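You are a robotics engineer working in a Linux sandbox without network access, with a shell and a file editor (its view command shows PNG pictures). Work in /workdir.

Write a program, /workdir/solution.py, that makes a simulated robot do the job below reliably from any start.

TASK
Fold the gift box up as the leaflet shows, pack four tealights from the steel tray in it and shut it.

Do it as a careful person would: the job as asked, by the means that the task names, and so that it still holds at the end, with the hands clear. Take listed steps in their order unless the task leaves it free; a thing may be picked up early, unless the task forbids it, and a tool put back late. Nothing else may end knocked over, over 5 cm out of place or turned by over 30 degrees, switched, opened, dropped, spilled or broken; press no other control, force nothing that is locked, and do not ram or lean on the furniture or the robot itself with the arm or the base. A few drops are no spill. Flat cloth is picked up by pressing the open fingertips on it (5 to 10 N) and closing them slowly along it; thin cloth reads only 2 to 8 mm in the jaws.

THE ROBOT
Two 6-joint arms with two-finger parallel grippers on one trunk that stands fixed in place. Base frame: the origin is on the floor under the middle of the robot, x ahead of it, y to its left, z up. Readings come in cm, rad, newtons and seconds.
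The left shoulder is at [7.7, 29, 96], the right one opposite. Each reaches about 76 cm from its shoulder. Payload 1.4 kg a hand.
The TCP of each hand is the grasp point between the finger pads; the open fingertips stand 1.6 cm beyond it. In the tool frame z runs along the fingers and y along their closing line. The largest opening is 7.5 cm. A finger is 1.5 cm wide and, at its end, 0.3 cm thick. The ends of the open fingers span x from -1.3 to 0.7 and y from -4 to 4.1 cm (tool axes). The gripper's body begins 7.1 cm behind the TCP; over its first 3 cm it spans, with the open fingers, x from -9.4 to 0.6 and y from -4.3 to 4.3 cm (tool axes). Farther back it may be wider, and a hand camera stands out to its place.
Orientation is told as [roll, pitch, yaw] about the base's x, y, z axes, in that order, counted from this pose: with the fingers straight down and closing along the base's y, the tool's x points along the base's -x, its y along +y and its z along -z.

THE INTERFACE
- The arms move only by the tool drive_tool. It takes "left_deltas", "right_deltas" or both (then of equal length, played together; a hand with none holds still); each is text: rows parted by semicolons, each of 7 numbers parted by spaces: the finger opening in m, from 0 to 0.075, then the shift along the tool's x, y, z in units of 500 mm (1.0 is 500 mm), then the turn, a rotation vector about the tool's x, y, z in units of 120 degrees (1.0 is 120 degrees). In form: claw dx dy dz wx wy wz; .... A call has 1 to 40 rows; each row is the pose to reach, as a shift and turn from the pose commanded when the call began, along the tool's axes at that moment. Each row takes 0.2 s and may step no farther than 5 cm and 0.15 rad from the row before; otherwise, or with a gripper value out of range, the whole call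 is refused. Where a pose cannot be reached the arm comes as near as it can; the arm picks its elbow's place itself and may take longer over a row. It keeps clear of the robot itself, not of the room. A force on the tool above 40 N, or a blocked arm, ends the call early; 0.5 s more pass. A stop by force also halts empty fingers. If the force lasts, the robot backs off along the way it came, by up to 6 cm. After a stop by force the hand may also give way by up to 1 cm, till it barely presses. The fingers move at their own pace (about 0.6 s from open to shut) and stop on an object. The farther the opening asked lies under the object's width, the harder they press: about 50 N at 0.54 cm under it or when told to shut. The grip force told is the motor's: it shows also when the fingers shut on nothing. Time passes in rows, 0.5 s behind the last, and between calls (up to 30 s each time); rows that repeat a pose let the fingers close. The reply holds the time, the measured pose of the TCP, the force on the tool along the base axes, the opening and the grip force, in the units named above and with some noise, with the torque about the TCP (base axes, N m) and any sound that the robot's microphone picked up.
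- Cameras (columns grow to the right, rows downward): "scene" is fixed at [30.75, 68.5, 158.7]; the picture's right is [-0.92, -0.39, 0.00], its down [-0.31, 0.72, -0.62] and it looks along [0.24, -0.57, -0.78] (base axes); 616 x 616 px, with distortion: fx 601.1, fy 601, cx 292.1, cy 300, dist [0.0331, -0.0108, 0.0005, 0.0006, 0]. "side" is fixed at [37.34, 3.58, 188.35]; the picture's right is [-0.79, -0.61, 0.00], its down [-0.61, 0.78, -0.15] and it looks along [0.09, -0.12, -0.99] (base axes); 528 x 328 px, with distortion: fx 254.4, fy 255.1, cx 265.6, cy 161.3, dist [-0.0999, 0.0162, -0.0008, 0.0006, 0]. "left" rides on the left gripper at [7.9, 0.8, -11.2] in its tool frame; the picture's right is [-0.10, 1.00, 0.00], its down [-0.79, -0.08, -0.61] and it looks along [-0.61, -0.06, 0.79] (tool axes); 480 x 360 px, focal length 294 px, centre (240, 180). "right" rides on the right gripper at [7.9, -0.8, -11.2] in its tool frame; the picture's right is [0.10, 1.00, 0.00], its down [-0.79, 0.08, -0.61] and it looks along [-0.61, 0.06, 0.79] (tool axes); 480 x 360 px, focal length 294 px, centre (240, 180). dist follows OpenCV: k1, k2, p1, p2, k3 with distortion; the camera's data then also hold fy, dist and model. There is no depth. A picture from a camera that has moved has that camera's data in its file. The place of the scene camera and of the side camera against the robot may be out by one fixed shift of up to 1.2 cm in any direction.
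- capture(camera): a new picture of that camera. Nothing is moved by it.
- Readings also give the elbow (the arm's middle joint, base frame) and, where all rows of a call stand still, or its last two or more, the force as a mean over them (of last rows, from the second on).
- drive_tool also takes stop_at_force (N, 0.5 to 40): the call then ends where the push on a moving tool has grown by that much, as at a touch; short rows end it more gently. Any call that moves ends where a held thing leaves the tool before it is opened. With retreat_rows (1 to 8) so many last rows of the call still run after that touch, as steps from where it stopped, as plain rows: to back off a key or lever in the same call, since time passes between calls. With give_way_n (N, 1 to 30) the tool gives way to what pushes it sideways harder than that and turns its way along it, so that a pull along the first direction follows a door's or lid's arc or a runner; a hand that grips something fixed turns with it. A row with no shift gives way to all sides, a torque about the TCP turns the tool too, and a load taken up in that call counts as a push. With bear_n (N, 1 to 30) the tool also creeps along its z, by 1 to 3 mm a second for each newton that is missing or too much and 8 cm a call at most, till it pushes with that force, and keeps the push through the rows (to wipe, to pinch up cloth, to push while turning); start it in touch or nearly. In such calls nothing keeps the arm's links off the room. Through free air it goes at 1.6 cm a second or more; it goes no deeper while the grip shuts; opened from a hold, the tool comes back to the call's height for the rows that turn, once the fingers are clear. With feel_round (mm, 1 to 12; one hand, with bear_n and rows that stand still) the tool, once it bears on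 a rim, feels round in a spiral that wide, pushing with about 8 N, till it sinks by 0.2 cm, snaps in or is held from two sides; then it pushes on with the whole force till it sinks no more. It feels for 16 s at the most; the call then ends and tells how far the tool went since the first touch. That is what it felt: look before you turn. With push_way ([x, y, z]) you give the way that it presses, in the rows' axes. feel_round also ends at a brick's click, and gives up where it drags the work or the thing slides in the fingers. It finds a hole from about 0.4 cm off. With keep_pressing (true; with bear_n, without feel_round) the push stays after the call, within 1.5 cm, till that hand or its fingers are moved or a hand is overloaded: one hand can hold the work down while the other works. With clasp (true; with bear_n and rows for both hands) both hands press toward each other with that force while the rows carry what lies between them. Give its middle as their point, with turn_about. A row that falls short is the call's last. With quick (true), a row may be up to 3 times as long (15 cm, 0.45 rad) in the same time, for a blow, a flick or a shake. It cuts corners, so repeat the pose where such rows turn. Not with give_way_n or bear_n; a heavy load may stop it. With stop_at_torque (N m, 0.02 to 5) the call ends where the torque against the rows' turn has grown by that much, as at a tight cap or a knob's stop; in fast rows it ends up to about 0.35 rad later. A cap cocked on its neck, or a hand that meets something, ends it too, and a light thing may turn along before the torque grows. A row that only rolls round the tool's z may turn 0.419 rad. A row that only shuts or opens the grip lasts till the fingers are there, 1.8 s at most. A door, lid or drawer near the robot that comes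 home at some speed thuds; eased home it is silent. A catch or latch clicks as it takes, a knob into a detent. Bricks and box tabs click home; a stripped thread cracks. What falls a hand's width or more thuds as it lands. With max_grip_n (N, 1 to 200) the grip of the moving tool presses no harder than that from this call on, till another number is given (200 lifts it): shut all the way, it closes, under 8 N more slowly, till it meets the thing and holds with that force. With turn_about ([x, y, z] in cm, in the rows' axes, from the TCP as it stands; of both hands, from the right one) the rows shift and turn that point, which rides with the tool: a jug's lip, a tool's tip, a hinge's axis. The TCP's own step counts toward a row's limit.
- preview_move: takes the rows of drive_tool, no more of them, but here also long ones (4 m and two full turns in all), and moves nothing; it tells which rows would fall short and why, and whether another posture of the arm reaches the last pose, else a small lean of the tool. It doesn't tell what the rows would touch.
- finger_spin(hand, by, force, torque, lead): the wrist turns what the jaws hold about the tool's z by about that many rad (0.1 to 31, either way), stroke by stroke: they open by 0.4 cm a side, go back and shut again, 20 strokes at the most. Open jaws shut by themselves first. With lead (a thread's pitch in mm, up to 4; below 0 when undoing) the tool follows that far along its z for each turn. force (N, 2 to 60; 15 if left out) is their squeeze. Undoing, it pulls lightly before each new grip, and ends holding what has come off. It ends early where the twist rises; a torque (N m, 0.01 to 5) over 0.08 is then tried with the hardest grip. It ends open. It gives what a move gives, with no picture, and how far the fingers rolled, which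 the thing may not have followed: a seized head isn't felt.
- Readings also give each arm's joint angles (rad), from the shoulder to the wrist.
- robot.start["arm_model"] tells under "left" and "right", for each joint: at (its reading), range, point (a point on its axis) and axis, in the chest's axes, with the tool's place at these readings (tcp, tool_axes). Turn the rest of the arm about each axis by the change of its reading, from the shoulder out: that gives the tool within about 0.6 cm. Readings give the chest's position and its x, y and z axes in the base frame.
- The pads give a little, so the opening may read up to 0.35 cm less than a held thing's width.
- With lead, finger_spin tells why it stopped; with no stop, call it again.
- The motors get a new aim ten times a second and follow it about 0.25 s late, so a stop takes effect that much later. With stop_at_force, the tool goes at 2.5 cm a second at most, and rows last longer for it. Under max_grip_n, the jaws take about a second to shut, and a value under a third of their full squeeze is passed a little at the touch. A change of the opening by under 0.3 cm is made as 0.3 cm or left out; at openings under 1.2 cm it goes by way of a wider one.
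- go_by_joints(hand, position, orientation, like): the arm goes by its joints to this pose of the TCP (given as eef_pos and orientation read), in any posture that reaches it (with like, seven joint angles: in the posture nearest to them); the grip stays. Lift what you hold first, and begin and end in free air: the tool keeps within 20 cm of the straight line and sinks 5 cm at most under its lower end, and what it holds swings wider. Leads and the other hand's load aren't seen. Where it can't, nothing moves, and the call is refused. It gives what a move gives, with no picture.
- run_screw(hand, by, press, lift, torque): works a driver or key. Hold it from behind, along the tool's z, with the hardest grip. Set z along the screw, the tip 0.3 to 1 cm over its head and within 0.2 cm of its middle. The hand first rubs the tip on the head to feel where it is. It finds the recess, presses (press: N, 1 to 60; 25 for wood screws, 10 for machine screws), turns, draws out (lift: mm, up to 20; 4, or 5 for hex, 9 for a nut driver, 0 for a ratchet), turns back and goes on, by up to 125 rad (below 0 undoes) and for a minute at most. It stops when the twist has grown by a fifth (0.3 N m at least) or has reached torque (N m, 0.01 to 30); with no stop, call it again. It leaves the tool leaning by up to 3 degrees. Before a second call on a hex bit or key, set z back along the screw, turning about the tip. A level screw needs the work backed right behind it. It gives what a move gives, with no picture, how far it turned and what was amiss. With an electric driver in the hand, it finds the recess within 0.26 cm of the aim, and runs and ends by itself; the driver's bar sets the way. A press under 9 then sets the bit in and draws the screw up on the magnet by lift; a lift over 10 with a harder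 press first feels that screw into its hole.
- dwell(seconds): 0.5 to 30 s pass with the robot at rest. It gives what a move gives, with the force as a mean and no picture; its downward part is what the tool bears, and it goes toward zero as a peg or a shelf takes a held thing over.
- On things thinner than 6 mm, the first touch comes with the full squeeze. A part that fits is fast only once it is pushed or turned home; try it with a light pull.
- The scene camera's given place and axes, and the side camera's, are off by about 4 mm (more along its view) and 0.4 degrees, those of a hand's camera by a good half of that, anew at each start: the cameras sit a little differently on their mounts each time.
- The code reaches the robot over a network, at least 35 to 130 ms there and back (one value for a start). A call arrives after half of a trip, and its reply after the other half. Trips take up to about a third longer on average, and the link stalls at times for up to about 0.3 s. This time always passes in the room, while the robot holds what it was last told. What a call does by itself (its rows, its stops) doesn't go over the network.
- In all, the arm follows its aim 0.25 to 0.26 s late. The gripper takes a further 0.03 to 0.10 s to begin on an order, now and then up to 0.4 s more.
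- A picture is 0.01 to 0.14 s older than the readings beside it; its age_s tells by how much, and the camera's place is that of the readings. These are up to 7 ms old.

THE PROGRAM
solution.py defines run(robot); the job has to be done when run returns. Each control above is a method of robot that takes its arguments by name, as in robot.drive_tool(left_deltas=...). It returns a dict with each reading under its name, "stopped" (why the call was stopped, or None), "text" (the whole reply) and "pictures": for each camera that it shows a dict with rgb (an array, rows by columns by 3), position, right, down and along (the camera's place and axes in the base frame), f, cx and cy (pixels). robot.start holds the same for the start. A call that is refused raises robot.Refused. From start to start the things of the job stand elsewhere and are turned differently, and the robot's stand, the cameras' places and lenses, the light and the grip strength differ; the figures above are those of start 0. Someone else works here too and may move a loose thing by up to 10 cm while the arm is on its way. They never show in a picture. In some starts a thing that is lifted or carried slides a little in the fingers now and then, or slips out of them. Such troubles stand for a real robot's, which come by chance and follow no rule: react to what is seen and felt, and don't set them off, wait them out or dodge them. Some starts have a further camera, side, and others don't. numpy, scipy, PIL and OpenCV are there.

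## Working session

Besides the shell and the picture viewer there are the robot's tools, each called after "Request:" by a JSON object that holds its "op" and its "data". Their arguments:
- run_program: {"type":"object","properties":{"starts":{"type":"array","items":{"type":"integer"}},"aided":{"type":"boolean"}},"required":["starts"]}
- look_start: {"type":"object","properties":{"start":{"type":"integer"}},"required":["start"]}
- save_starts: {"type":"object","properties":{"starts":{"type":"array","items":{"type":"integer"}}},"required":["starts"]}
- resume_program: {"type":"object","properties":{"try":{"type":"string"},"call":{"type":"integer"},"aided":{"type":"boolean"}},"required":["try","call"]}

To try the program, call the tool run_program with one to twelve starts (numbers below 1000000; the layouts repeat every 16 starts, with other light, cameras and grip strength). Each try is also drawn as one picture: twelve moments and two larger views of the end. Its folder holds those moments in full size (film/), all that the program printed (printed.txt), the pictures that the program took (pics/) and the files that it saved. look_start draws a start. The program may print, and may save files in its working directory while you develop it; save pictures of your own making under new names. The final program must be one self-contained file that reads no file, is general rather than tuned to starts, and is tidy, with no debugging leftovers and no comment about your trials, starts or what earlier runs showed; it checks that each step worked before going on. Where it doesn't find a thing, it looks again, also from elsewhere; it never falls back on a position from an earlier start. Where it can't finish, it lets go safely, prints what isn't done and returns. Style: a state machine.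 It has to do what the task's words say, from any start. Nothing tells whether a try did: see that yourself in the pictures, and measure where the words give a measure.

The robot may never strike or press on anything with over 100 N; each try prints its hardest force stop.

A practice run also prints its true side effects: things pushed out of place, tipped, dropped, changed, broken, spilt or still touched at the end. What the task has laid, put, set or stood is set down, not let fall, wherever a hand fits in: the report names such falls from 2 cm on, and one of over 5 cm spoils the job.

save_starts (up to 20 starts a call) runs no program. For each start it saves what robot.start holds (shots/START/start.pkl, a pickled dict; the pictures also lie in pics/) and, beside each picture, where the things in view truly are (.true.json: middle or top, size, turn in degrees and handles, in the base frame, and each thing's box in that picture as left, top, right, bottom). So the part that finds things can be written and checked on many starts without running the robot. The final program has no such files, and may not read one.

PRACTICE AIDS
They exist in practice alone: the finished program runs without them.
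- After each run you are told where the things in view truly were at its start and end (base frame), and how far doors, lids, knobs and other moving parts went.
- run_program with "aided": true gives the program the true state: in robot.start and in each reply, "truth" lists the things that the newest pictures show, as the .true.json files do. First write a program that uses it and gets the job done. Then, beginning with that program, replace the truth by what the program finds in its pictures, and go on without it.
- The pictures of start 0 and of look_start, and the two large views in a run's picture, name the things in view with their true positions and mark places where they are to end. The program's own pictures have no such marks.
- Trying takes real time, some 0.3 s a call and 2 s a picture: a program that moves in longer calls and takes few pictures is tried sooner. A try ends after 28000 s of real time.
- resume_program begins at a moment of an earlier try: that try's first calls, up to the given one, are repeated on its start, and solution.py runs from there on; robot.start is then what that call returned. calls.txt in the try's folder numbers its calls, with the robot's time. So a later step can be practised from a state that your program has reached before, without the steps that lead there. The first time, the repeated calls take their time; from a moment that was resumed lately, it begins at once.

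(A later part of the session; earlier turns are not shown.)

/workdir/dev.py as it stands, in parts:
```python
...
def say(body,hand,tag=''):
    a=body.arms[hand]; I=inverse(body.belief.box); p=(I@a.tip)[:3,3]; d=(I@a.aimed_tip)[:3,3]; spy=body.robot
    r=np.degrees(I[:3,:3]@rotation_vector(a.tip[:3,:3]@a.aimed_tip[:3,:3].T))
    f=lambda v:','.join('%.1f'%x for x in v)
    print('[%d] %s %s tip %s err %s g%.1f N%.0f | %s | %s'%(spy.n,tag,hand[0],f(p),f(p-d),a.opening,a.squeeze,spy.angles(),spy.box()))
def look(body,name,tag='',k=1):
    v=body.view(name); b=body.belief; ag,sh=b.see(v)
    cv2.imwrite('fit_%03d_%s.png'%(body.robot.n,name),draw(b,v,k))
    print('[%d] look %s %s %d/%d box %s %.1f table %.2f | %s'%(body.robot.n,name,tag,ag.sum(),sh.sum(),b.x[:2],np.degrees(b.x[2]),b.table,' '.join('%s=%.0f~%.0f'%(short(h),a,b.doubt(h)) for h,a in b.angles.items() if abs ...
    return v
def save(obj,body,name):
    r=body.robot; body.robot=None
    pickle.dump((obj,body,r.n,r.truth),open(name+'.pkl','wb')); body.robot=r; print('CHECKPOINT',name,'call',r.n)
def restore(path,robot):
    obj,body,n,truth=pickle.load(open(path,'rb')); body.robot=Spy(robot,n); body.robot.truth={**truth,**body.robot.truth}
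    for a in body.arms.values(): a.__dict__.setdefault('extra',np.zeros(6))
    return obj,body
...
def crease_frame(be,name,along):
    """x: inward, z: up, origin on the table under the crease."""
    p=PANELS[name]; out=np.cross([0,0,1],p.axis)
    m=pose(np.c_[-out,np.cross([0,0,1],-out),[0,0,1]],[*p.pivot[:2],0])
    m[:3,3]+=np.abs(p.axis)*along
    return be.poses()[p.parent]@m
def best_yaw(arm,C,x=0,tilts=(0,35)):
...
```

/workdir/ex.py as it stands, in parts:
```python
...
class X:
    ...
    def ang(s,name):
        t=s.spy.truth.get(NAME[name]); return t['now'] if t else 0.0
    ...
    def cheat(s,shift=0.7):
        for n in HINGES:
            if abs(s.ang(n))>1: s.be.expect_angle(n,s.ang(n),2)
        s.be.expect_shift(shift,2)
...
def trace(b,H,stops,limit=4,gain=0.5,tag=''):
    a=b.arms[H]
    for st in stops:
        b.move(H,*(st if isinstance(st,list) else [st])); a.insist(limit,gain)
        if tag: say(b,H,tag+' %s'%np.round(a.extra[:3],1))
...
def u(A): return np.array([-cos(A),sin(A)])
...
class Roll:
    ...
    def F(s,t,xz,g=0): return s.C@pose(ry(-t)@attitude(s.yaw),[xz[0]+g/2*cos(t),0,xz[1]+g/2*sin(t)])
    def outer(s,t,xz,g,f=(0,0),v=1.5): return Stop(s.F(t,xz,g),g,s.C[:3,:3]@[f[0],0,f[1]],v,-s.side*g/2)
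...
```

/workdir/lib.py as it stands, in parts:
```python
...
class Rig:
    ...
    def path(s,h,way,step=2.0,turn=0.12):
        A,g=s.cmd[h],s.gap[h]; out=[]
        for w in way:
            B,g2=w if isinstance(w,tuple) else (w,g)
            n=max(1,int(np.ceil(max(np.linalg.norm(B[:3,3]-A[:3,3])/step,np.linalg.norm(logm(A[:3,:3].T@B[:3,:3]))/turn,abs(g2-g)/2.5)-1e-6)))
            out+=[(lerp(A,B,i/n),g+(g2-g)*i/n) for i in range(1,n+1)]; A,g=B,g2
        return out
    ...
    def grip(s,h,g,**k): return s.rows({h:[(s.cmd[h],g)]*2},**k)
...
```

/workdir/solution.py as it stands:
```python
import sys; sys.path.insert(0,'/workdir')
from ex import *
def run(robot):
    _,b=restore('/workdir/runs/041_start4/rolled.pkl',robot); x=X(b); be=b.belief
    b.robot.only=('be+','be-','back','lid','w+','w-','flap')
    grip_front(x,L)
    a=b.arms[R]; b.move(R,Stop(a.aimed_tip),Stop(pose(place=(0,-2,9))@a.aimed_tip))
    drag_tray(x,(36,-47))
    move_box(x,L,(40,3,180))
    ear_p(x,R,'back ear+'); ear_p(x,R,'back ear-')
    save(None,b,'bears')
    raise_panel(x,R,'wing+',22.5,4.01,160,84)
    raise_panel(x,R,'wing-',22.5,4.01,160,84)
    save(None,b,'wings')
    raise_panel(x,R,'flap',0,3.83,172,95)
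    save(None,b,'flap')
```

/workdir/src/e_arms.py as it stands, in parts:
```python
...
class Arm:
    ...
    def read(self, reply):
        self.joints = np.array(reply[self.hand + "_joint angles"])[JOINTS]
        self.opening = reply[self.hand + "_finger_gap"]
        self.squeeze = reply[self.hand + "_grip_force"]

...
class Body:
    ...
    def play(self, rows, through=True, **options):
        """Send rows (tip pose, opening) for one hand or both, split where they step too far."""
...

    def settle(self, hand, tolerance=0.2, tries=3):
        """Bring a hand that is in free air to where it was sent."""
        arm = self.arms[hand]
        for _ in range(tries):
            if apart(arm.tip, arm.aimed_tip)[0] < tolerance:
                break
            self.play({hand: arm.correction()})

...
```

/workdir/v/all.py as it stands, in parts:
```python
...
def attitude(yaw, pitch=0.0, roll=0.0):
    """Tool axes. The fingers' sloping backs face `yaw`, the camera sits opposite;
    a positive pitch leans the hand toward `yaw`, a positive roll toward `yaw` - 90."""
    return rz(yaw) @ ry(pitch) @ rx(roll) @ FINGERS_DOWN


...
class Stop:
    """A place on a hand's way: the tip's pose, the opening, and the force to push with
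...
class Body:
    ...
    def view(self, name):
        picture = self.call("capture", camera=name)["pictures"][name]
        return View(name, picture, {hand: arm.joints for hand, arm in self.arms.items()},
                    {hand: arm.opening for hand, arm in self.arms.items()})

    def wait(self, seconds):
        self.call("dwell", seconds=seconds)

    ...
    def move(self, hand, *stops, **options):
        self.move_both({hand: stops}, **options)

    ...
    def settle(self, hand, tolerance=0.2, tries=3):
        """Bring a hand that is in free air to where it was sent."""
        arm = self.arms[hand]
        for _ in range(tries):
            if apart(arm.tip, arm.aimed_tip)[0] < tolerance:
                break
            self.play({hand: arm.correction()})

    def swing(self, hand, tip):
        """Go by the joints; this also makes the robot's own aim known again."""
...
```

```bash
cd /workdir; D=$(ls -d runs/*|tail -1); cut -c1-330 $D/log.txt | sed 's/| front=.*//'
```

```text
[374] gripped l tip 0.1,-8.3,1.4 err 0.1,0.0,-0.1 g0.9 N19 | be+=-8 | 42.0 12.0 179
tip [ 36.01 -46.67  74.36] [36.2, -46.3, 74.6] -135.0
[36.2, -46.3, 74.6] -135.0 [[30.2, -46.0, 75.4], [42.3, -46.6, 75.4], [35.9, -40.2, 75.4], [36.5, -52.4, 75.4]]
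[387] moved l tip 0.1,-8.4,1.5 err -0.1,0.1,-0.0 g0.9 N39 | be+=-8 | 39.5 2.7 180
back ear+ yaw -59.80219882675604 short [0. 0.]
[390] look right  95/172 box [40.56  3.08] -179.1 table 74.00 
[394] e [0.4 0.1 0.4] r tip 5.8,10.2,3.0 err 0.7,0.3,-0.2 g3.9 N0 | be+=18 | 39.6 2.7 -180
[395] e [1.2 0.3 0.7] r tip 4.6,9.9,2.9 err 1.2,0.5,-0.3 g3.9 N1 | be+=35 | 39.7 2.7 -179
[396] e [1.3 0.9 0.3] r tip 3.3,8.1,3.2 err 0.3,0.6,0.0 g3.9 N0 | be+=89 | 39.7 2.7 -179
[397] e [ 1.3  1.4 -0.2] r tip 3.4,6.5,3.3 err 0.0,0.5,0.1 g3.9 N0 | be+=127 | 39.7 2.7 -179
[398] e [0.7 0.9 0.4] r tip 3.7,4.3,3.2 err -0.9,-0.6,-0.0 g3.9 N0 | be+=156 | 39.7 2.7 -179
[399] e [-0.   0.2  1.1] r tip 3.5,4.2,3.2 err -1.1,-0.7,0.0 g3.9 N0 | be+=155 | 39.7 2.7 -179
[402] rest r tip 3.2,8.9,10.0 err 0.1,0.0,-0.2 g3.9 N0 | be+=90 | 39.7 2.7 -179
back ear- yaw -59.06245327423497 short [0. 0.]
[405] look right  54/76 box [40.74  3.04] -177.3 table 74.00 
[409] e [-0.5  0.2  1.3] r tip -5.7,13.1,2.5 err -0.4,0.5,-0.7 g3.9 N1 | be-=21 be+=90 | 39.7 2.7 -179
[410] e [-0.5  0.2  2.1] r tip -3.8,11.6,2.8 err 0.0,0.2,-0.4 g3.9 N0 | be-=60 be+=90 | 39.7 2.7 -179
[411] e [-0.5  0.5  2.4] r tip -3.2,10.1,3.0 err 0.2,0.4,-0.2 g3.9 N0 | be-=88 be+=90 | 39.7 2.7 -179
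[412] e [-0.2  0.9  1.3] r tip -3.5,8.5,3.7 err 0.4,0.3,0.5 g3.9 N0 | be-=113 be+=90 | 39.7 2.7 -179
[413] e [0.1 1.1 0.3] r tip -4.5,6.1,3.7 err 0.2,0.1,0.5 g3.9 N0 | be-=150 be+=90 | 39.7 2.7 -179
[414] e [ 0.2  1.4 -0.6] r tip -4.5,6.1,3.7 err 0.1,0.1,0.5 g3.9 N0 | be-=151 be+=90 | 39.7 2.7 -179
[417] rest r tip -3.4,11.0,9.7 err 0.1,0.0,-0.5 g3.9 N0 | be-=88 be+=90 | 39.7 2.7 -179
CHECKPOINT bears call 417
[419] look right  146/245 box [40.62  3.31] -177.4 table 73.99 
[421] look right  79/200 box [40.69  3.19] -177.7 table 73.98 
wing+ yaw 90 a0 0 d 2.99: down 0(g7.5 t-0 x2.1) catch 0(g6.0 t1 x2.1) 1(g3.7 t23 x2.3) 
   -> rest be-=88 be+=90 39.7 2.7 -179
[432] look right  79/211 box [40.82  3.28] -177.9 table 73.98 
wing+ yaw 90 a0 1 d 2.99: down 1(g7.5 t-1 x2.2) catch 1(g6.2 t0 x2.1) 39(g5.6 t24 x2.2) 
   -> rest be-=88 be+=90 w+=15 39.7 2.7 -179
[444] look right  81/212 box [40.86  3.2 ] -178.1 table 73.98 
wing+ yaw 90 a0 15 d 2.83: down 15(g7.5 t-0 x1.9) catch 15(g5.8 t1 x1.9) 30(g5.6 t11 x1.7) 50(g5.3 t23 x2.0) 65(g4.6 t34 x1.9) 59(g3.9 t38 x1.2) 
   -> rest be-=88 be+=90 w+=30 39.8 2.8 -179
[458] look right  85/209 box [41.1   3.37] -177.4 table 73.98 
wing+ yaw 90 a0 30 d 3.24: down 30(g7.5 t-1 x2.6) catch 30(g6.2 t0 x2.5) 53(g5.6 t12 x2.4) 93(g3.8 t23 x2.7) 126(g2.1 t30 x2.8) 136(g1.8 t32 x2.9) 
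   -> rest be-=88 be+=90 w+=72 39.8 2.8 -179
[473] look right  86/209 box [41.02  3.16] -177.4 table 73.98 
wing+ yaw 90 a0 72 d 4.60: down 72(g7.3 t-1 x3.9) 94: 89(g5.1 t18 x4.1) 116: 112(g4.0 t29 x4.3) 138: 134(g3.0 t30 x4.3) 160: 152(g2.1 t30 x4.3) 
   -> rest be-=88? be+=90 w+=79 39.8 2.8 -179
[487] look right  125/217 box [40.44  2.8 ] -177.7 table 73.98 
[489] look right  85/191 box [41.3   3.27] -177.4 table 73.98 
wing- yaw -90 a0 0 d 2.99: down 0(g7.5 t-2 x3.2) catch 0(g7.0 t-3 x3.2) 39(g6.5 t18 x3.7) 
   -> rest be-=88 w-=16 be+=90 w+=79? 39.9 2.8 -179
[500] look right  89/188 box [41.32  3.39] -177.2 table 73.97 
wing- yaw -90 a0 16 d 2.84: down 16(g7.5 t-2 x3.0) catch 16(g6.7 t-2 x2.9) 33(g6.5 t7 x3.4) 55(g6.0 t18 x3.6) 70(g4.8 t30 x2.9) 62(g3.9 t34 x2.2) 
   -> rest be-=88 w-=32 be+=90 w+=79? 39.6 3.0 179
[512] look right  87/179 box [41.03  3.65] -179.2 table 73.97 
wing- yaw -90 a0 32 d 3.31: down 32(g7.5 t-2 x3.5) catch 32(g6.6 t-2 x3.3) 64(g5.6 t8 x3.6) 106(g3.4 t18 x3.9) 152(g1.7 t24 x4.1) 152(g1.7 t25 x4.1) 
   -> rest be-=88 w-=82 be+=90? w+=79? 39.6 3.0 179
[526] look right  92/203 box [40.91  3.83] -179.0 table 73.97 
wing- yaw -90 a0 82 d 4.60: down 82(g7.5 t-2 x4.7) 101: 111(g4.5 t14 x5.1) 121: 134(g3.6 t23 x5.1) 140: 147(g2.8 t27 x5.2) 160: 159(g2.0 t27 x5.1) 
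   -> rest be-=88 w-=86 be+=90? w+=79? 39.6 3.0 180
CHECKPOINT wings call 538
[540] look right  72/77 box [40.58  3.46] -179.3 table 73.97 
[542] look right  60/73 box [40.53  3.34] -178.9 table 73.97 
flap yaw -90 a0 0 d 3.17: down 0(g7.5 t-2 x3.2) catch 0(g6.7 t-2 x2.9) 38(g6.3 t19 x3.0) 
   -> rest be-=88? w-=86 flap=14 be+=90 w+=79 39.7 2.8 180
[553] look right  54/70 box [40.35  3.17] -178.5 table 73.97 
flap yaw -90 a0 14 d 2.99: down 14(g7.5 t-2 x3.1) catch 14(g6.7 t-2 x2.9) 30(g6.5 t6 x3.0) 52(g5.9 t18 x3.0) 71(g5.1 t30 x2.9) 68(g4.3 t34 x1.8) 
   -> rest be-=88 w-=86 flap=34 be+=90 w+=79 39.7 2.6 180
[567] look right  48/70 box [40.49  3.05] -178.6 table 73.97 
flap yaw -90 a0 34 d 3.40: down 34(g7.5 t-2 x3.4) catch 40(g6.0 t-2 x3.2) 78(g4.3 t6 x3.2) 102(g3.3 t18 x3.3) 154(g1.7 t21 x3.4)    [577] !! ['stopped in row 3 (right hand): the held thing left the tool; the commanded pose is now the measured one']
153(g1.6 t23 x3.4) 
   -> rest be-=88 w-=86 flap=87 be+=90 w+=79 39.7 2.4 180
[583] look right  77/99 box [40.28  3.04] -178.4 table 73.97 
flap yaw -90 a0 87 d 4.60: down 86(g7.3 t-2 x4.8) 108: 128(g4.0 t14 x4.9) 129: 139(g3.3 t25 x5.0) 151: 154(g2.5 t27 x5.0) 172: 172(g1.0 t26 x5.1) 
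   -> rest be-=88 w-=86 flap=93 be+=90 w+=79 39.7 2.4 180
CHECKPOINT flap call 595
```

```bash
cd /workdir/runs/044_start4; ls -l --time-style=full-iso solution.py fit_*.png *.pkl film.png | awk '{print substr($7,1,8),$9}' | sort | awk 'NR%2==1' | while read t f; do n=$(echo $f | grep -o '[0-9]\{3\}'); echo $t $f $( [ -n "$n" ] && grep "^$n " calls.txt | cut -d' ' -f2); done
```

```text
00:00:00 film.png
04:23:34 fit_390_right.png 740.4
04:25:11 bears.pkl
04:25:19 fit_421_right.png 780.5
04:26:51 fit_444_right.png 814.2
04:28:39 fit_473_right.png 854.8
04:29:29 fit_489_right.png 875.1
04:31:03 fit_512_right.png 908.0
04:32:43 wings.pkl
04:32:51 fit_542_right.png 948.5
04:34:23 fit_567_right.png 983.2
04:36:13 flap.pkl
```

```bash
cd /workdir; cat >> ex.py <<'EOF'
def lid_point(th,phi,s,off=0.13): return [0,0.13]+4.77*u(th)+s*u(th+phi)+off*u(th+phi-90)
class Lid(Roll):
    def __init__(s,b,H):
        s.C=crease_frame(b.belief,'back',0); s.yaw=best_yaw(b.arms[H],s.C,x=-8,tilts=(0,-30)); s.side=np.sign(attitude(s.yaw)[0,1])
def lift_lid(x,H):
    b=x.b; a=b.arms[H]; r=Lid(b,H); print('yaw',r.yaw)
    def at(A,g,back=0):
        p=lid_point(A*0.68,A*0.32,16.3,0)+(1.7+back)*u(A+92); return Stop(r.F(-A,p),g,speed=2)
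    b.swing(H,at(0,4,8).tip); x.cheat(0.3); look(b,H); r=Lid(b,H)
    b.move(H,at(0,4,4),at(0,4)); b.settle(H); b.move(H,at(0,0),at(0,0),max_grip_n=15); say(b,H,'gripped')
    b.move(H,*[at(A,0) for A in (10,20,30,40,48)]); say(b,H,'lifted')
    b.move(H,*[at(A,0) for A in (40,30,20)]); b.move(H,at(20,5),at(20,5,5),max_grip_n=200); say(b,H,'let go')
    b.move(H,Stop(r.F(20,(-24,14)),7.5)); x.cheat(0.3); look(b,H)
def shut_lid(x,H,O):
    b=x.b; a=b.arms[H]; r=Lid(b,H); th,ph=x.ang('back'),x.ang('lid'); e=lid_point(th,ph,16.3); print('lid end',e)
    b.move(H,r.outer(50,(e[0]-3.5,9),7.5,v=3),r.outer(50,(e[0]-2.5,max(0.5,e[1]-2.5)),7.5),r.outer(50,(e[0]+2,max(0.5,e[1]-2.5)),7.5)); say(b,H,'under')
    for way in (((22,12,50,14.3),(34,20,50,14.3)),((44,28,50,14.3),(52,38,48,14.3),(58,47,45,14.3))):
        b.move(H,*[r.outer(t,lid_point(th,ph,s),7.5,0.5*u(th+ph+90),2) for th,ph,t,s in way]); say(b,H,'up')
    f=Roll(b,O); o=b.arms[O]
    b.move(O,Stop(f.F(0,(0.33,1.5)),3),Stop(f.F(0,(0.33,6.5))),Stop(f.F(30,(-3,6.5)),0),Stop(f.F(35,(-1.5,1.8))),Stop(f.F(35,(-0.5,1.8))),max_grip_n=200); say(b,O,'stop')
    save(None,b,'upright')
    for th,ph,t,s in ((63,57,40,14),(67,68,35,13.6),(70,78,30,13.2),(72,86,25,12.8),(74,93,22,12.5),(80,94,20,12.5)):
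        trace(b,H,[r.outer(t,lid_point(th,ph,s),7.5,1.0*u(th+ph+90),1.5)],tag='%d %d'%(th,ph))
    a.extra[:]=0
    b.move(H,r.outer(20,lid_point(88,92,12.5),7.5,(1,-4),1)); say(b,H,'down')
    b.move(H,r.outer(20,lid_point(92,88,12.5),7.5,(3,-10),1)); say(b,H,'press'); b.wait(3)
    save(None,b,'pressed')
    b.move(H,r.outer(20,lid_point(90,90,12.5),7.5),r.outer(20,lid_point(90,90,12.5)+[0,9],7.5)); b.view(H); b.wait(3); say(b,H,'rest'); print(b.heard)
EOF
cat > solution.py <<'EOF'
import sys; sys.path.insert(0,'/workdir')
from ex import *
def run(robot):
    _,b=restore('/workdir/runs/044_start4/flap.pkl',robot); x=X(b); be=b.belief
    b.robot.only=('be+','be-','back','lid','w+','w-','flap')
    lift_lid(x,R); save(None,b,'lifted')
    shut_lid(x,R,L); b.view('scene')
EOF
```

```text
(no output)
```

Request:
{"op": "resume_program", "data": {"try": "044_start4", "call": 595, "aided": true}}

```text
start 4: the program ran to its end; ended at 1067 s after 29 calls; force stops 0; side effects: gift tray was pushed out of place; picture: runs/045_start4/film.png
truly, at the start (base frame, cm): gift box middle [36.0, 14.0, 74.1], turned -172.0 degrees; tealight middle [29.7, -34.6, 75.4], turned 81.0 degrees; gift box inside top [36.0, 13.8, 74.3], turned -172.0 degrees; tealight middle [41.8, -36.0, 75.4], turned 61.0 degrees; tealight middle [35.9, -29.2, 75.4], turned 101.0 degrees; tealight middle [35.6, -41.4, 75.4], turned 41.0 degrees; steel tray middle [35.7, -35.3, 74.6], turned -139.0 degrees; gift box right lid wing middle [29.5, -9.1, 74.1], turned to 0.0 degrees (shut 90.0, open 0.0); gift box right back ear middle [27.1, 1.6, 74.1], turned to 0.0 degrees (shut 90.0, open 0.0); gift box lid middle [39.0, -7.5, 74.1], turned to 0.0 degrees (shut 90.0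, open 0.0); gift box back wall middle [37.5, 3.0, 74.1], turned to -0.0 degrees (shut 90.0, open 0.0); gift box right side middle [25.5, 12.5, 74.1], turned to 0.0 degrees (shut 90.0, open 0.0); gift box lid flap middle [40.4, -17.5, 74.1], turned to 0.0 degrees (shut 90.0, open 0.0); gift box left lid wing middle [48.5, -6.5, 74.1], turned to 0.0 degrees (shut 90.0, open 0.0); gift box left back ear middle [47.9, 4.5, 74.1], turned to 0.0 degrees (shut 90.0, open 0.0); gift box right front ear middle [24.0, 23.6, 74.1], turned to -0.0 degrees (shut 90.0, open 0.0)
truly, at the end (base frame, cm): gift box middle [40.2, 2.6, 74.2], turned 180.0 degrees; tealight middle [30.2, -46.0, 75.4], turned 85.0 degrees; gift box inside top [40.2, 2.4, 74.3], turned 180.0 degrees; tealight middle [42.3, -46.6, 75.4], turned 65.0 degrees; tealight middle [35.9, -40.2, 75.4], turned 105.0 degrees; tealight middle [36.5, -52.4, 75.4], turned 45.0 degrees; gift box front wall middle [40.3, 11.3, 76.6], turned to 89.5 degrees (shut 90.0, open 0.0); gift box wall top middle [40.3, 10.9, 79.0], turned to 80.6 degrees (shut 90.0, open 0.0); gift box inner wall middle [40.3, 10.6, 76.7], turned to 98.4 degrees (shut 90.0, open 0.0); gift box right front ear middle [35.0, 11.0, 76.6], turned to 89.6 degrees (shut 90.0, open 0.0); gift box right side middle [32.0, 2.7, 76.6], turned to 88.9 degrees (shut 90.0, open 0.0); gift box left side middle [48.4, 2.5, 76.6], turned to 88.9 degrees (shut 90.0, open 0.0); gift box right back ear middle [34.7, -5.7, 76.6], turned to 90.2 degrees (shut 90.0, open 0.0); gift box left back ear middle [45.7, -5.9, 76.6], turned to 87.8 degrees (shut 90.0, open 0.0); gift box back wall middle [40.1, -8.5, 74.2], turned to -0.0 degrees (shut 90.0, open 0.0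); gift box right lid wing middle [32.0, -17.9, 79.1], turned to 78.7 degrees (shut 90.0, open 0.0)
truly, parts that move: gift box right lid wing turns from 90 (shut) to 0 (open) degrees: 0 at the start, 0 to 152.4 on the way, 78.7 at the end; gift box right back ear turns from 90 (shut) to 0 (open) degrees: 0 at the start, -8 to 156.4 on the way, 90.2 at the end; gift box lid turns from 90 (shut) to 0 (open) degrees: 0 at the start, -0.4 to 44.6 on the way, 22.7 at the end; gift box back wall turns from 90 (shut) to 0 (open) degrees: -0 at the start, -1 to 0.3 on the way, -0 at the end; gift box right side turns from 90 (shut) to 0 (open) degrees: 0 at the start, 0 to 88.9 on the way, 88.9 at the end; gift box lid flap turns from 90 (shut) to 0 (open) degrees: 0 at the start, 0 to 171.8 on the way, 92.7 at the end; gift box left lid wing turns from 90 (shut) to 0 (open) degrees: 0 at the start, 0 to 159.4 on the way, 86.1 at the end; gift box left back ear turns from 90 (shut) to 0 (open) degrees: 0 at the start, 0 to 151.2 on the way, 87.8 at the end
```

```bash
cd /workdir; D=$(ls -d runs/*|tail -1); cut -c1-330 $D/log.txt | sed 's/| front=.*//'
```

```text
yaw -90
[597] look right  70/100 box [40.45  2.93] -178.8 table 73.97 
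[602] gripped r tip 0.1,29.6,1.7 err 0.1,-0.0,-0.1 g2.5 N0 | be-=88 w-=86 flap=93 be+=90 w+=79 | 39.7 2.4 180
[603] lifted r tip 0.7,22.4,15.0 err 0.6,0.1,-0.9 g0.0 N45 | be-=88 w-=86 flap=93 be+=90 w+=79 | 39.7 2.4 180
[605] let go r tip -0.1,26.3,12.8 err -0.1,0.2,-0.2 g5.1 N0 | be-=88 w-=86 flap=93 be+=90 w+=79 | 39.7 2.4 180
[607] look right  118/131 box [40.42  3.13] -178.6 table 73.97 
CHECKPOINT lifted call 607
lid end [-21.07  -0.05]
[608] under r tip 0.1,26.3,3.0 err 0.1,1.0,-0.4 g7.5 N1 | be-=88? w-=86 flap=93 be+=90 w+=79 | 39.9 3.2 -180
[609] up r tip 0.1,19.1,17.0 err 0.1,0.4,-0.2 g7.5 N0 | be-=88? w-=86 lid=45 flap=93 be+=90 w+=79 | 40.0 3.5 -180
[610] up r tip 0.4,4.9,20.7 err 0.4,-0.1,-0.0 g7.5 N0 | be-=88 w-=86? lid=22 flap=93? be+=90 w+=79 | 40.0 3.4 -180
[611] stop l tip -0.0,-9.1,2.5 err -0.0,0.0,0.7 g0.0 N40 | be-=88 w-=86? lid=23 flap=93? be+=90 w+=79 | 40.2 2.7 180
CHECKPOINT upright call 611
[612] 63 57 [ 0.5 -0.2  0.2] r tip 0.6,0.9,18.9 err 0.6,-0.1,-0.1 g7.5 N0 | be-=88 w-=86? lid=23 flap=93? be+=90 w+=79 | 40.2 2.6 180
[613] 67 68 [ 0.7 -0.1  0.4] r tip 0.3,-1.9,16.1 err 0.3,0.2,-0.2 g7.5 N0 | be-=88 w-=86? lid=23 flap=93? be+=90 w+=79 | 40.2 2.6 180
[614] 70 78 [ 0.6 -0.1  0.3] r tip -0.1,-4.1,13.7 err -0.1,-0.0,0.1 g7.5 N0 | be-=88 w-=86? lid=23 flap=93? be+=90 w+=79 | 40.2 2.6 180
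[615] 72 86 [ 0.6 -0.1  0.4] r tip -0.1,-5.1,11.1 err -0.1,0.0,-0.0 g7.5 N0 | be-=88 w-=86? lid=23 flap=93? be+=90 w+=79 | 40.2 2.6 180
[616] 74 93 [0.5 0.2 0.2] r tip -0.1,-5.4,9.1 err -0.1,0.3,0.0 g7.5 N0 | be-=88 w-=86? lid=23 flap=93? be+=90 w+=79 | 40.2 2.6 180
[617] 80 94 [0.5 0.4 0.3] r tip -0.1,-6.3,7.4 err -0.1,0.2,-0.1 g7.5 N0 | be-=88 w-=86? lid=23 flap=93? be+=90 w+=79 | 40.2 2.6 180
[618] down r tip 0.3,-7.1,5.1 err 0.3,0.1,-1.2 g7.5 N0 | be-=88 w-=86? lid=23 flap=93? be+=90 w+=79 | 40.2 2.6 180
[619] press r tip 0.9,-7.1,3.7 err 0.9,0.5,-2.6 g7.5 N0 | be-=88 w-=86? lid=23 flap=93? be+=90 w+=79 | 40.2 2.6 180
CHECKPOINT pressed call 620
[623] rest r tip 0.6,-6.9,13.0 err 0.6,0.5,-2.3 g7.5 N0 | be-=88 w-=86? lid=23 flap=93? be+=90 w+=79 | 40.2 2.6 180
```

```bash
cd /workdir; python - <<'EOF'
s=open('src/e_arms.py').read()
s=s.replace('''    def settle(self, hand''','''    def grip(self, hand, gap, force=200):
        """Move the fingers alone, and wait until they are there."""
        arm = self.arms[hand]
        arm.gap = gap
        self.play({hand: [(arm.command, gap)]}, max_grip_n=force)

    def settle(self, hand''')
open('src/e_arms.py','w').write(s)
s=open('ex.py').read()
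s=s.replace("b.move(H,at(0,0),at(0,0),max_grip_n=15); say(b,H,'gripped')","b.grip(H,0,18); say(b,H,'gripped')")
s=s.replace("b.move(H,*[at(A,0) for A in (40,30,20)]); b.move(H,at(20,5),at(20,5,5),max_grip_n=200); say(b,H,'let go')","b.move(H,*[at(A,0) for A in (40,30,20)]); b.grip(H,5); b.move(H,at(20,5,5)); say(b,H,'let go')")
s=s.replace("e=lid_point(th,ph,16.3); print('lid end',e)","e=lid_point(th,ph,16.3); print('lid end',e); assert e[1]>1")
open('ex.py','w').write(s)
EOF
```

```text
(no output)
```

Request:
{"op": "resume_program", "data": {"try": "044_start4", "call": 595, "aided": true}}

```text
start 4: the program crashed; ended at 1040 s after 12 calls; force stops 0; side effects: gift tray was pushed out of place; gift front is still touched; gift inner is still touched; picture: runs/046_start4/film.png
truly, at the start (base frame, cm): gift box middle [36.0, 14.0, 74.1], turned -172.0 degrees; tealight middle [29.7, -34.6, 75.4], turned 81.0 degrees; gift box inside top [36.0, 13.8, 74.3], turned -172.0 degrees; tealight middle [41.8, -36.0, 75.4], turned 61.0 degrees; tealight middle [35.9, -29.2, 75.4], turned 101.0 degrees; tealight middle [35.6, -41.4, 75.4], turned 41.0 degrees; steel tray middle [35.7, -35.3, 74.6], turned -139.0 degrees; gift box right lid wing middle [29.5, -9.1, 74.1], turned to 0.0 degrees (shut 90.0, open 0.0); gift box right back ear middle [27.1, 1.6, 74.1], turned to 0.0 degrees (shut 90.0, open 0.0); gift box lid middle [39.0, -7.5, 74.1], turned to 0.0 degrees (shut 90.0, open 0.0); gift box back wall middle [37.5, 3.0, 74.1], turned to -0.0 degrees (shut 90.0, open 0.0); gift box right side middle [25.5, 12.5, 74.1], turned to 0.0 degrees (shut 90.0, open 0.0); gift box lid flap middle [40.4, -17.5, 74.1], turned to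 0.0 degrees (shut 90.0, open 0.0); gift box left lid wing middle [48.5, -6.5, 74.1], turned to 0.0 degrees (shut 90.0, open 0.0); gift box left back ear middle [47.9, 4.5, 74.1], turned to 0.0 degrees (shut 90.0, open 0.0); gift box right front ear middle [24.0, 23.6, 74.1], turned to -0.0 degrees (shut 90.0, open 0.0)
truly, at the end (base frame, cm): gift box middle [39.6, 2.5, 74.2], turned 179.0 degrees; tealight middle [30.2, -46.0, 75.4], turned 85.0 degrees; gift box inside top [39.6, 2.3, 74.3], turned 179.0 degrees; tealight middle [42.3, -46.6, 75.4], turned 65.0 degrees; tealight middle [35.9, -40.2, 75.4], turned 105.0 degrees; tealight middle [36.5, -52.4, 75.4], turned 45.0 degrees; gift box inner wall middle [39.7, 10.5, 76.7], turned to 99.8 degrees (shut 90.0, open 0.0); gift box front wall middle [39.7, 11.1, 76.6], turned to 89.6 degrees (shut 90.0, open 0.0); gift box wall top middle [39.7, 10.8, 79.0], turned to 80.6 degrees (shut 90.0, open 0.0); gift box right side middle [31.4, 2.5, 76.6], turned to 88.8 degrees (shut 90.0, open 0.0); gift box left side middle [47.8, 2.4, 76.6], turned to 88.8 degrees (shut 90.0, open 0.0); gift box lid flap middle [39.3, -27.1, 77.2], turned to 92.7 degrees (shut 90.0, open 0.0); gift box right back ear middle [34.0, -5.8, 76.7], turned to 90.2 degrees (shut 90.0, open 0.0); gift box left back ear middle [45.0, -6.0, 76.7], turned to 87.9 degrees (shut 90.0, open 0.0); gift box lid middle [39.4, -19.2, 74.9], turned to -1.9 degrees (shut 90.0, open 0.0); gift box right lid wing middle [31.3, -19.3, 76.7], turned to 78.7 degrees (shut 90.0, open 0.0)
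truly, parts that move: gift box right lid wing turns from 90 (shut) to 0 (open) degrees: 0 at the start, 0 to 78.8 on the way, 78.7 at the end; gift box right back ear turns from 90 (shut) to 0 (open) degrees: 0 at the start, 0 to 90.2 on the way, 90.2 at the end; gift box lid turns from 90 (shut) to 0 (open) degrees: 0 at the start, -1.9 to 14.7 on the way, -1.9 at the end; gift box back wall turns from 90 (shut) to 0 (open) degrees: -0 at the start, -0 to -0 on the way, -0 at the end; gift box right side turns from 90 (shut) to 0 (open) degrees: 0 at the start, 0 to 88.8 on the way, 88.8 at the end; gift box lid flap turns from 90 (shut) to 0 (open) degrees: 0 at the start, 0 to 93.5 on the way, 92.7 at the end; gift box left lid wing turns from 90 (shut) to 0 (open) degrees: 0 at the start, 0 to 86.1 on the way, 86.1 at the end; gift box left back ear turns from 90 (shut) to 0 (open) degrees: 0 at the start, 0 to 87.9 on the way, 87.9 at the end
Traceback (most recent call last):
  File "solution.py", line 7, in run
    shut_lid(x,R,L); b.view('scene')
    ~~~~~~~~^^^^^^^
  File "/workdir/ex.py", line 278, in shut_lid
    b=x.b; a=b.arms[H]; r=Lid(b,H); th,ph=x.ang('back'),x.ang('lid'); e=lid_point(th,ph,16.3); print('lid end',e); assert e[1]>1
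                                                                                                                          ^^^^^^
AssertionError
```

```bash
cd /workdir; D=$(ls -d runs/*|tail -1); cut -c1-330 $D/log.txt | sed 's/| front=.*//'
```

```text
yaw -90
[597] look right  67/98 box [40.46  2.95] -178.8 table 73.97 
[601] gripped r tip -0.4,29.6,1.9 err -0.4,-0.1,0.1 g0.2 N20 | be-=88? w-=86 flap=90 be+=90 w+=79 | 39.7 2.4 180
[602] lifted r tip 0.2,23.0,15.3 err 0.2,0.7,-0.5 g0.3 N21 | be-=88? w-=86 lid=15 flap=89 be+=90 w+=79 | 39.5 2.6 178 tilt 1
[605] let go r tip -0.2,26.1,12.7 err -0.2,0.1,-0.4 g5.0 N0 | be-=88? w-=86 lid=-2 flap=93 be+=90 w+=79 | 39.6 2.4 179
[607] look right  103/131 box [40.37  3.33] -178.2 table 73.97 
CHECKPOINT lifted call 607
lid end [-21.05  -0.8 ]
```

```bash
cd /workdir; ls; wc -l src/*.py ex.py dev.py solution.py; cat solution.py; cat dev.py
```

```text
__pycache__
an1.py
an2.py
an3.py
an4.py
an5.py
an6.py
cam.py
dev.py
ex.py
lib.py
mont.py
outline.py
pics
runs
shots
solution.py
src
start0
t1.py
tab.py
v
vis.py
  154 src/a_geometry.py
  100 src/b_box.py
  127 src/c_pictures.py
  186 src/d_belief.py
  209 src/e_arms.py
  291 ex.py
   73 dev.py
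    7 solution.py
 1147 total
import sys; sys.path.insert(0,'/workdir')
from ex import *
def run(robot):
    _,b=restore('/workdir/runs/044_start4/flap.pkl',robot); x=X(b); be=b.belief
    b.robot.only=('be+','be-','back','lid','w+','w-','flap')
    lift_lid(x,R); save(None,b,'lifted')
    shut_lid(x,R,L); b.view('scene')
"""Development helpers (not part of the solution)."""
import glob, pickle, os, sys
SRC=''.join(open(f).read() for f in sorted(glob.glob('/workdir/src/*.py')))
exec(compile(SRC,'/workdir/v/all.py','exec'),globals())
open('/workdir/v/all.py','w').write(SRC)
np.set_printoptions(linewidth=220,suppress=True,precision=2)
TRUE={'front wall':'front','wall top':'rim','inner wall':'inner','back wall':'back','lid':'lid','lid flap':'flap','right side':'side+','left side':'side-','right front ear':'front ear+','left front ear':'front ear-','right back ear':'back ear+','left back ear':'back ear-','right lid wing':'wing+','left lid wing':'wing-'}
def short(n): return n.replace('front ear','fe').replace('back ear','be').replace('side','s').replace('wing','w')
class Spy:
    """Wraps the robot: counts calls, keeps the truth."""
    def __init__(s,robot,n=0):
        s.only=(); s.r=robot; s.start=robot.start; s.Refused=robot.Refused; s.n=n; s.truth={}; s.lights=[]; s.last=robot.start; s.note(robot.start)
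    def note(s,r):
        if 't' in r: s.last=r
        for t in r.get('truth') or []: s.truth[t['name']]=dict(t,n=s.n)
        if r.get('truth'): s.lights=[t for t in r['truth'] if t['name']=='tealight']
        txt=[l for l in r.get('text','').split('\n') if any(w in l for w in('short','sound','stop','clear')) and 'so far' not in l]
        if txt or r.get('stopped'): print('   [%d] !!'%s.n,[t[:150] for t in txt] or r.get('stopped'))
    def __getattr__(s,k):
        def f(**a):
            s.n+=1; r=getattr(s.r,k)(**a); s.note(r); return r
        return f
    def angles(s): return ' '.join('%s=%.0f%s'%(short(TRUE[n[9:]]),t['now'],'' if t['n']==s.n else '?') for n,t in sorted(s.truth.items()) if 'now' in t and abs(t['now'])>1.5 and (not s.only or short(TRUE[n[9:]]) in s.only))
    def box(s):
        b=s.truth.get('gift box'); return '' if not b else '%.1f %.1f %.0f'%(*b['centre'][:2],b['yaw'])+(' tilt %s'%b['tilt'] if b['tilt'] else '')
def draw(belief,view,k=1):
    im=cv2.resize(view.rgb[:,:,::-1],None,fx=k,fy=k,interpolation=cv2.INTER_CUBIC).copy()
    pix,nor,idx,backed,_,_=belief.edge_rows(view)
    if len(pix):
        off,ok=view.find_edges(pix,nor,backed,3); ok&=np.abs(off)<1.5
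        for a,c,o in zip(pix,backed,ok): cv2.circle(im,tuple(((a+.5)*k*8).astype(int)-4),9,((255,0,0) if c else (0,160,0)) if o else (0,0,255),-1,cv2.LINE_AA,3)
    return im
def say(body,hand,tag=''):
    a=body.arms[hand]; I=inverse(body.belief.box); p=(I@a.tip)[:3,3]; d=(I@a.aimed_tip)[:3,3]; spy=body.robot
    r=np.degrees(I[:3,:3]@rotation_vector(a.tip[:3,:3]@a.aimed_tip[:3,:3].T))
    f=lambda v:','.join('%.1f'%x for x in v)
    print('[%d] %s %s tip %s err %s g%.1f N%.0f | %s | %s'%(spy.n,tag,hand[0],f(p),f(p-d),a.opening,a.squeeze,spy.angles(),spy.box()))
def look(body,name,tag='',k=1):
    v=body.view(name); b=body.belief; ag,sh=b.see(v)
    cv2.imwrite('fit_%03d_%s.png'%(body.robot.n,name),draw(b,v,k))
    print('[%d] look %s %s %d/%d box %s %.1f table %.2f | %s'%(body.robot.n,name,tag,ag.sum(),sh.sum(),b.x[:2],np.degrees(b.x[2]),b.table,' '.join('%s=%.0f~%.0f'%(short(h),a,b.doubt(h)) for h,a in b.angles.items() if abs(a)>2)))
    return v
def save(obj,body,name):
    r=body.robot; body.robot=None
    pickle.dump((obj,body,r.n,r.truth),open(name+'.pkl','wb')); body.robot=r; print('CHECKPOINT',name,'call',r.n)
def restore(path,robot):
    obj,body,n,truth=pickle.load(open(path,'rb')); body.robot=Spy(robot,n); body.robot.truth={**truth,**body.robot.truth}
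    for a in body.arms.values(): a.__dict__.setdefault('extra',np.zeros(6))
    return obj,body
START=int(os.getcwd().split('start')[-1]) if 'start' in os.getcwd() else -1
if START>=0: sys.stdout=open('log.txt','w',buffering=1)
def rebase(b,robot,n):
    """Continue with an older belief from a later moment."""
    b.robot.n=n
    for h,a in b.arms.items():
        a.read(robot.start); a.gap=a.opening
        if a.tip[2,3]>b.belief.table+2: b.swing(h,a.tip)
NAME={v:'gift box '+k for k,v in TRUE.items()}
def crease_frame(be,name,along):
    """x: inward, z: up, origin on the table under the crease."""
    p=PANELS[name]; out=np.cross([0,0,1],p.axis)
    m=pose(np.c_[-out,np.cross([0,0,1],-out),[0,0,1]],[*p.pivot[:2],0])
    m[:3,3]+=np.abs(p.axis)*along
    return be.poses()[p.parent]@m
def best_yaw(arm,C,x=0,tilts=(0,35)):
    best=[]
    for yaw in (90,-90):
        cost=0
        for t in tilts:
            T=C@pose(ry(t)@attitude(yaw,0),[x,0,1]); q=arm.solve(T); d,an=arm.shortfall(T)
            cost+=d+10*an+0.3*abs(q[5])
        best.append((cost,yaw))
    return min(best)[1]
```

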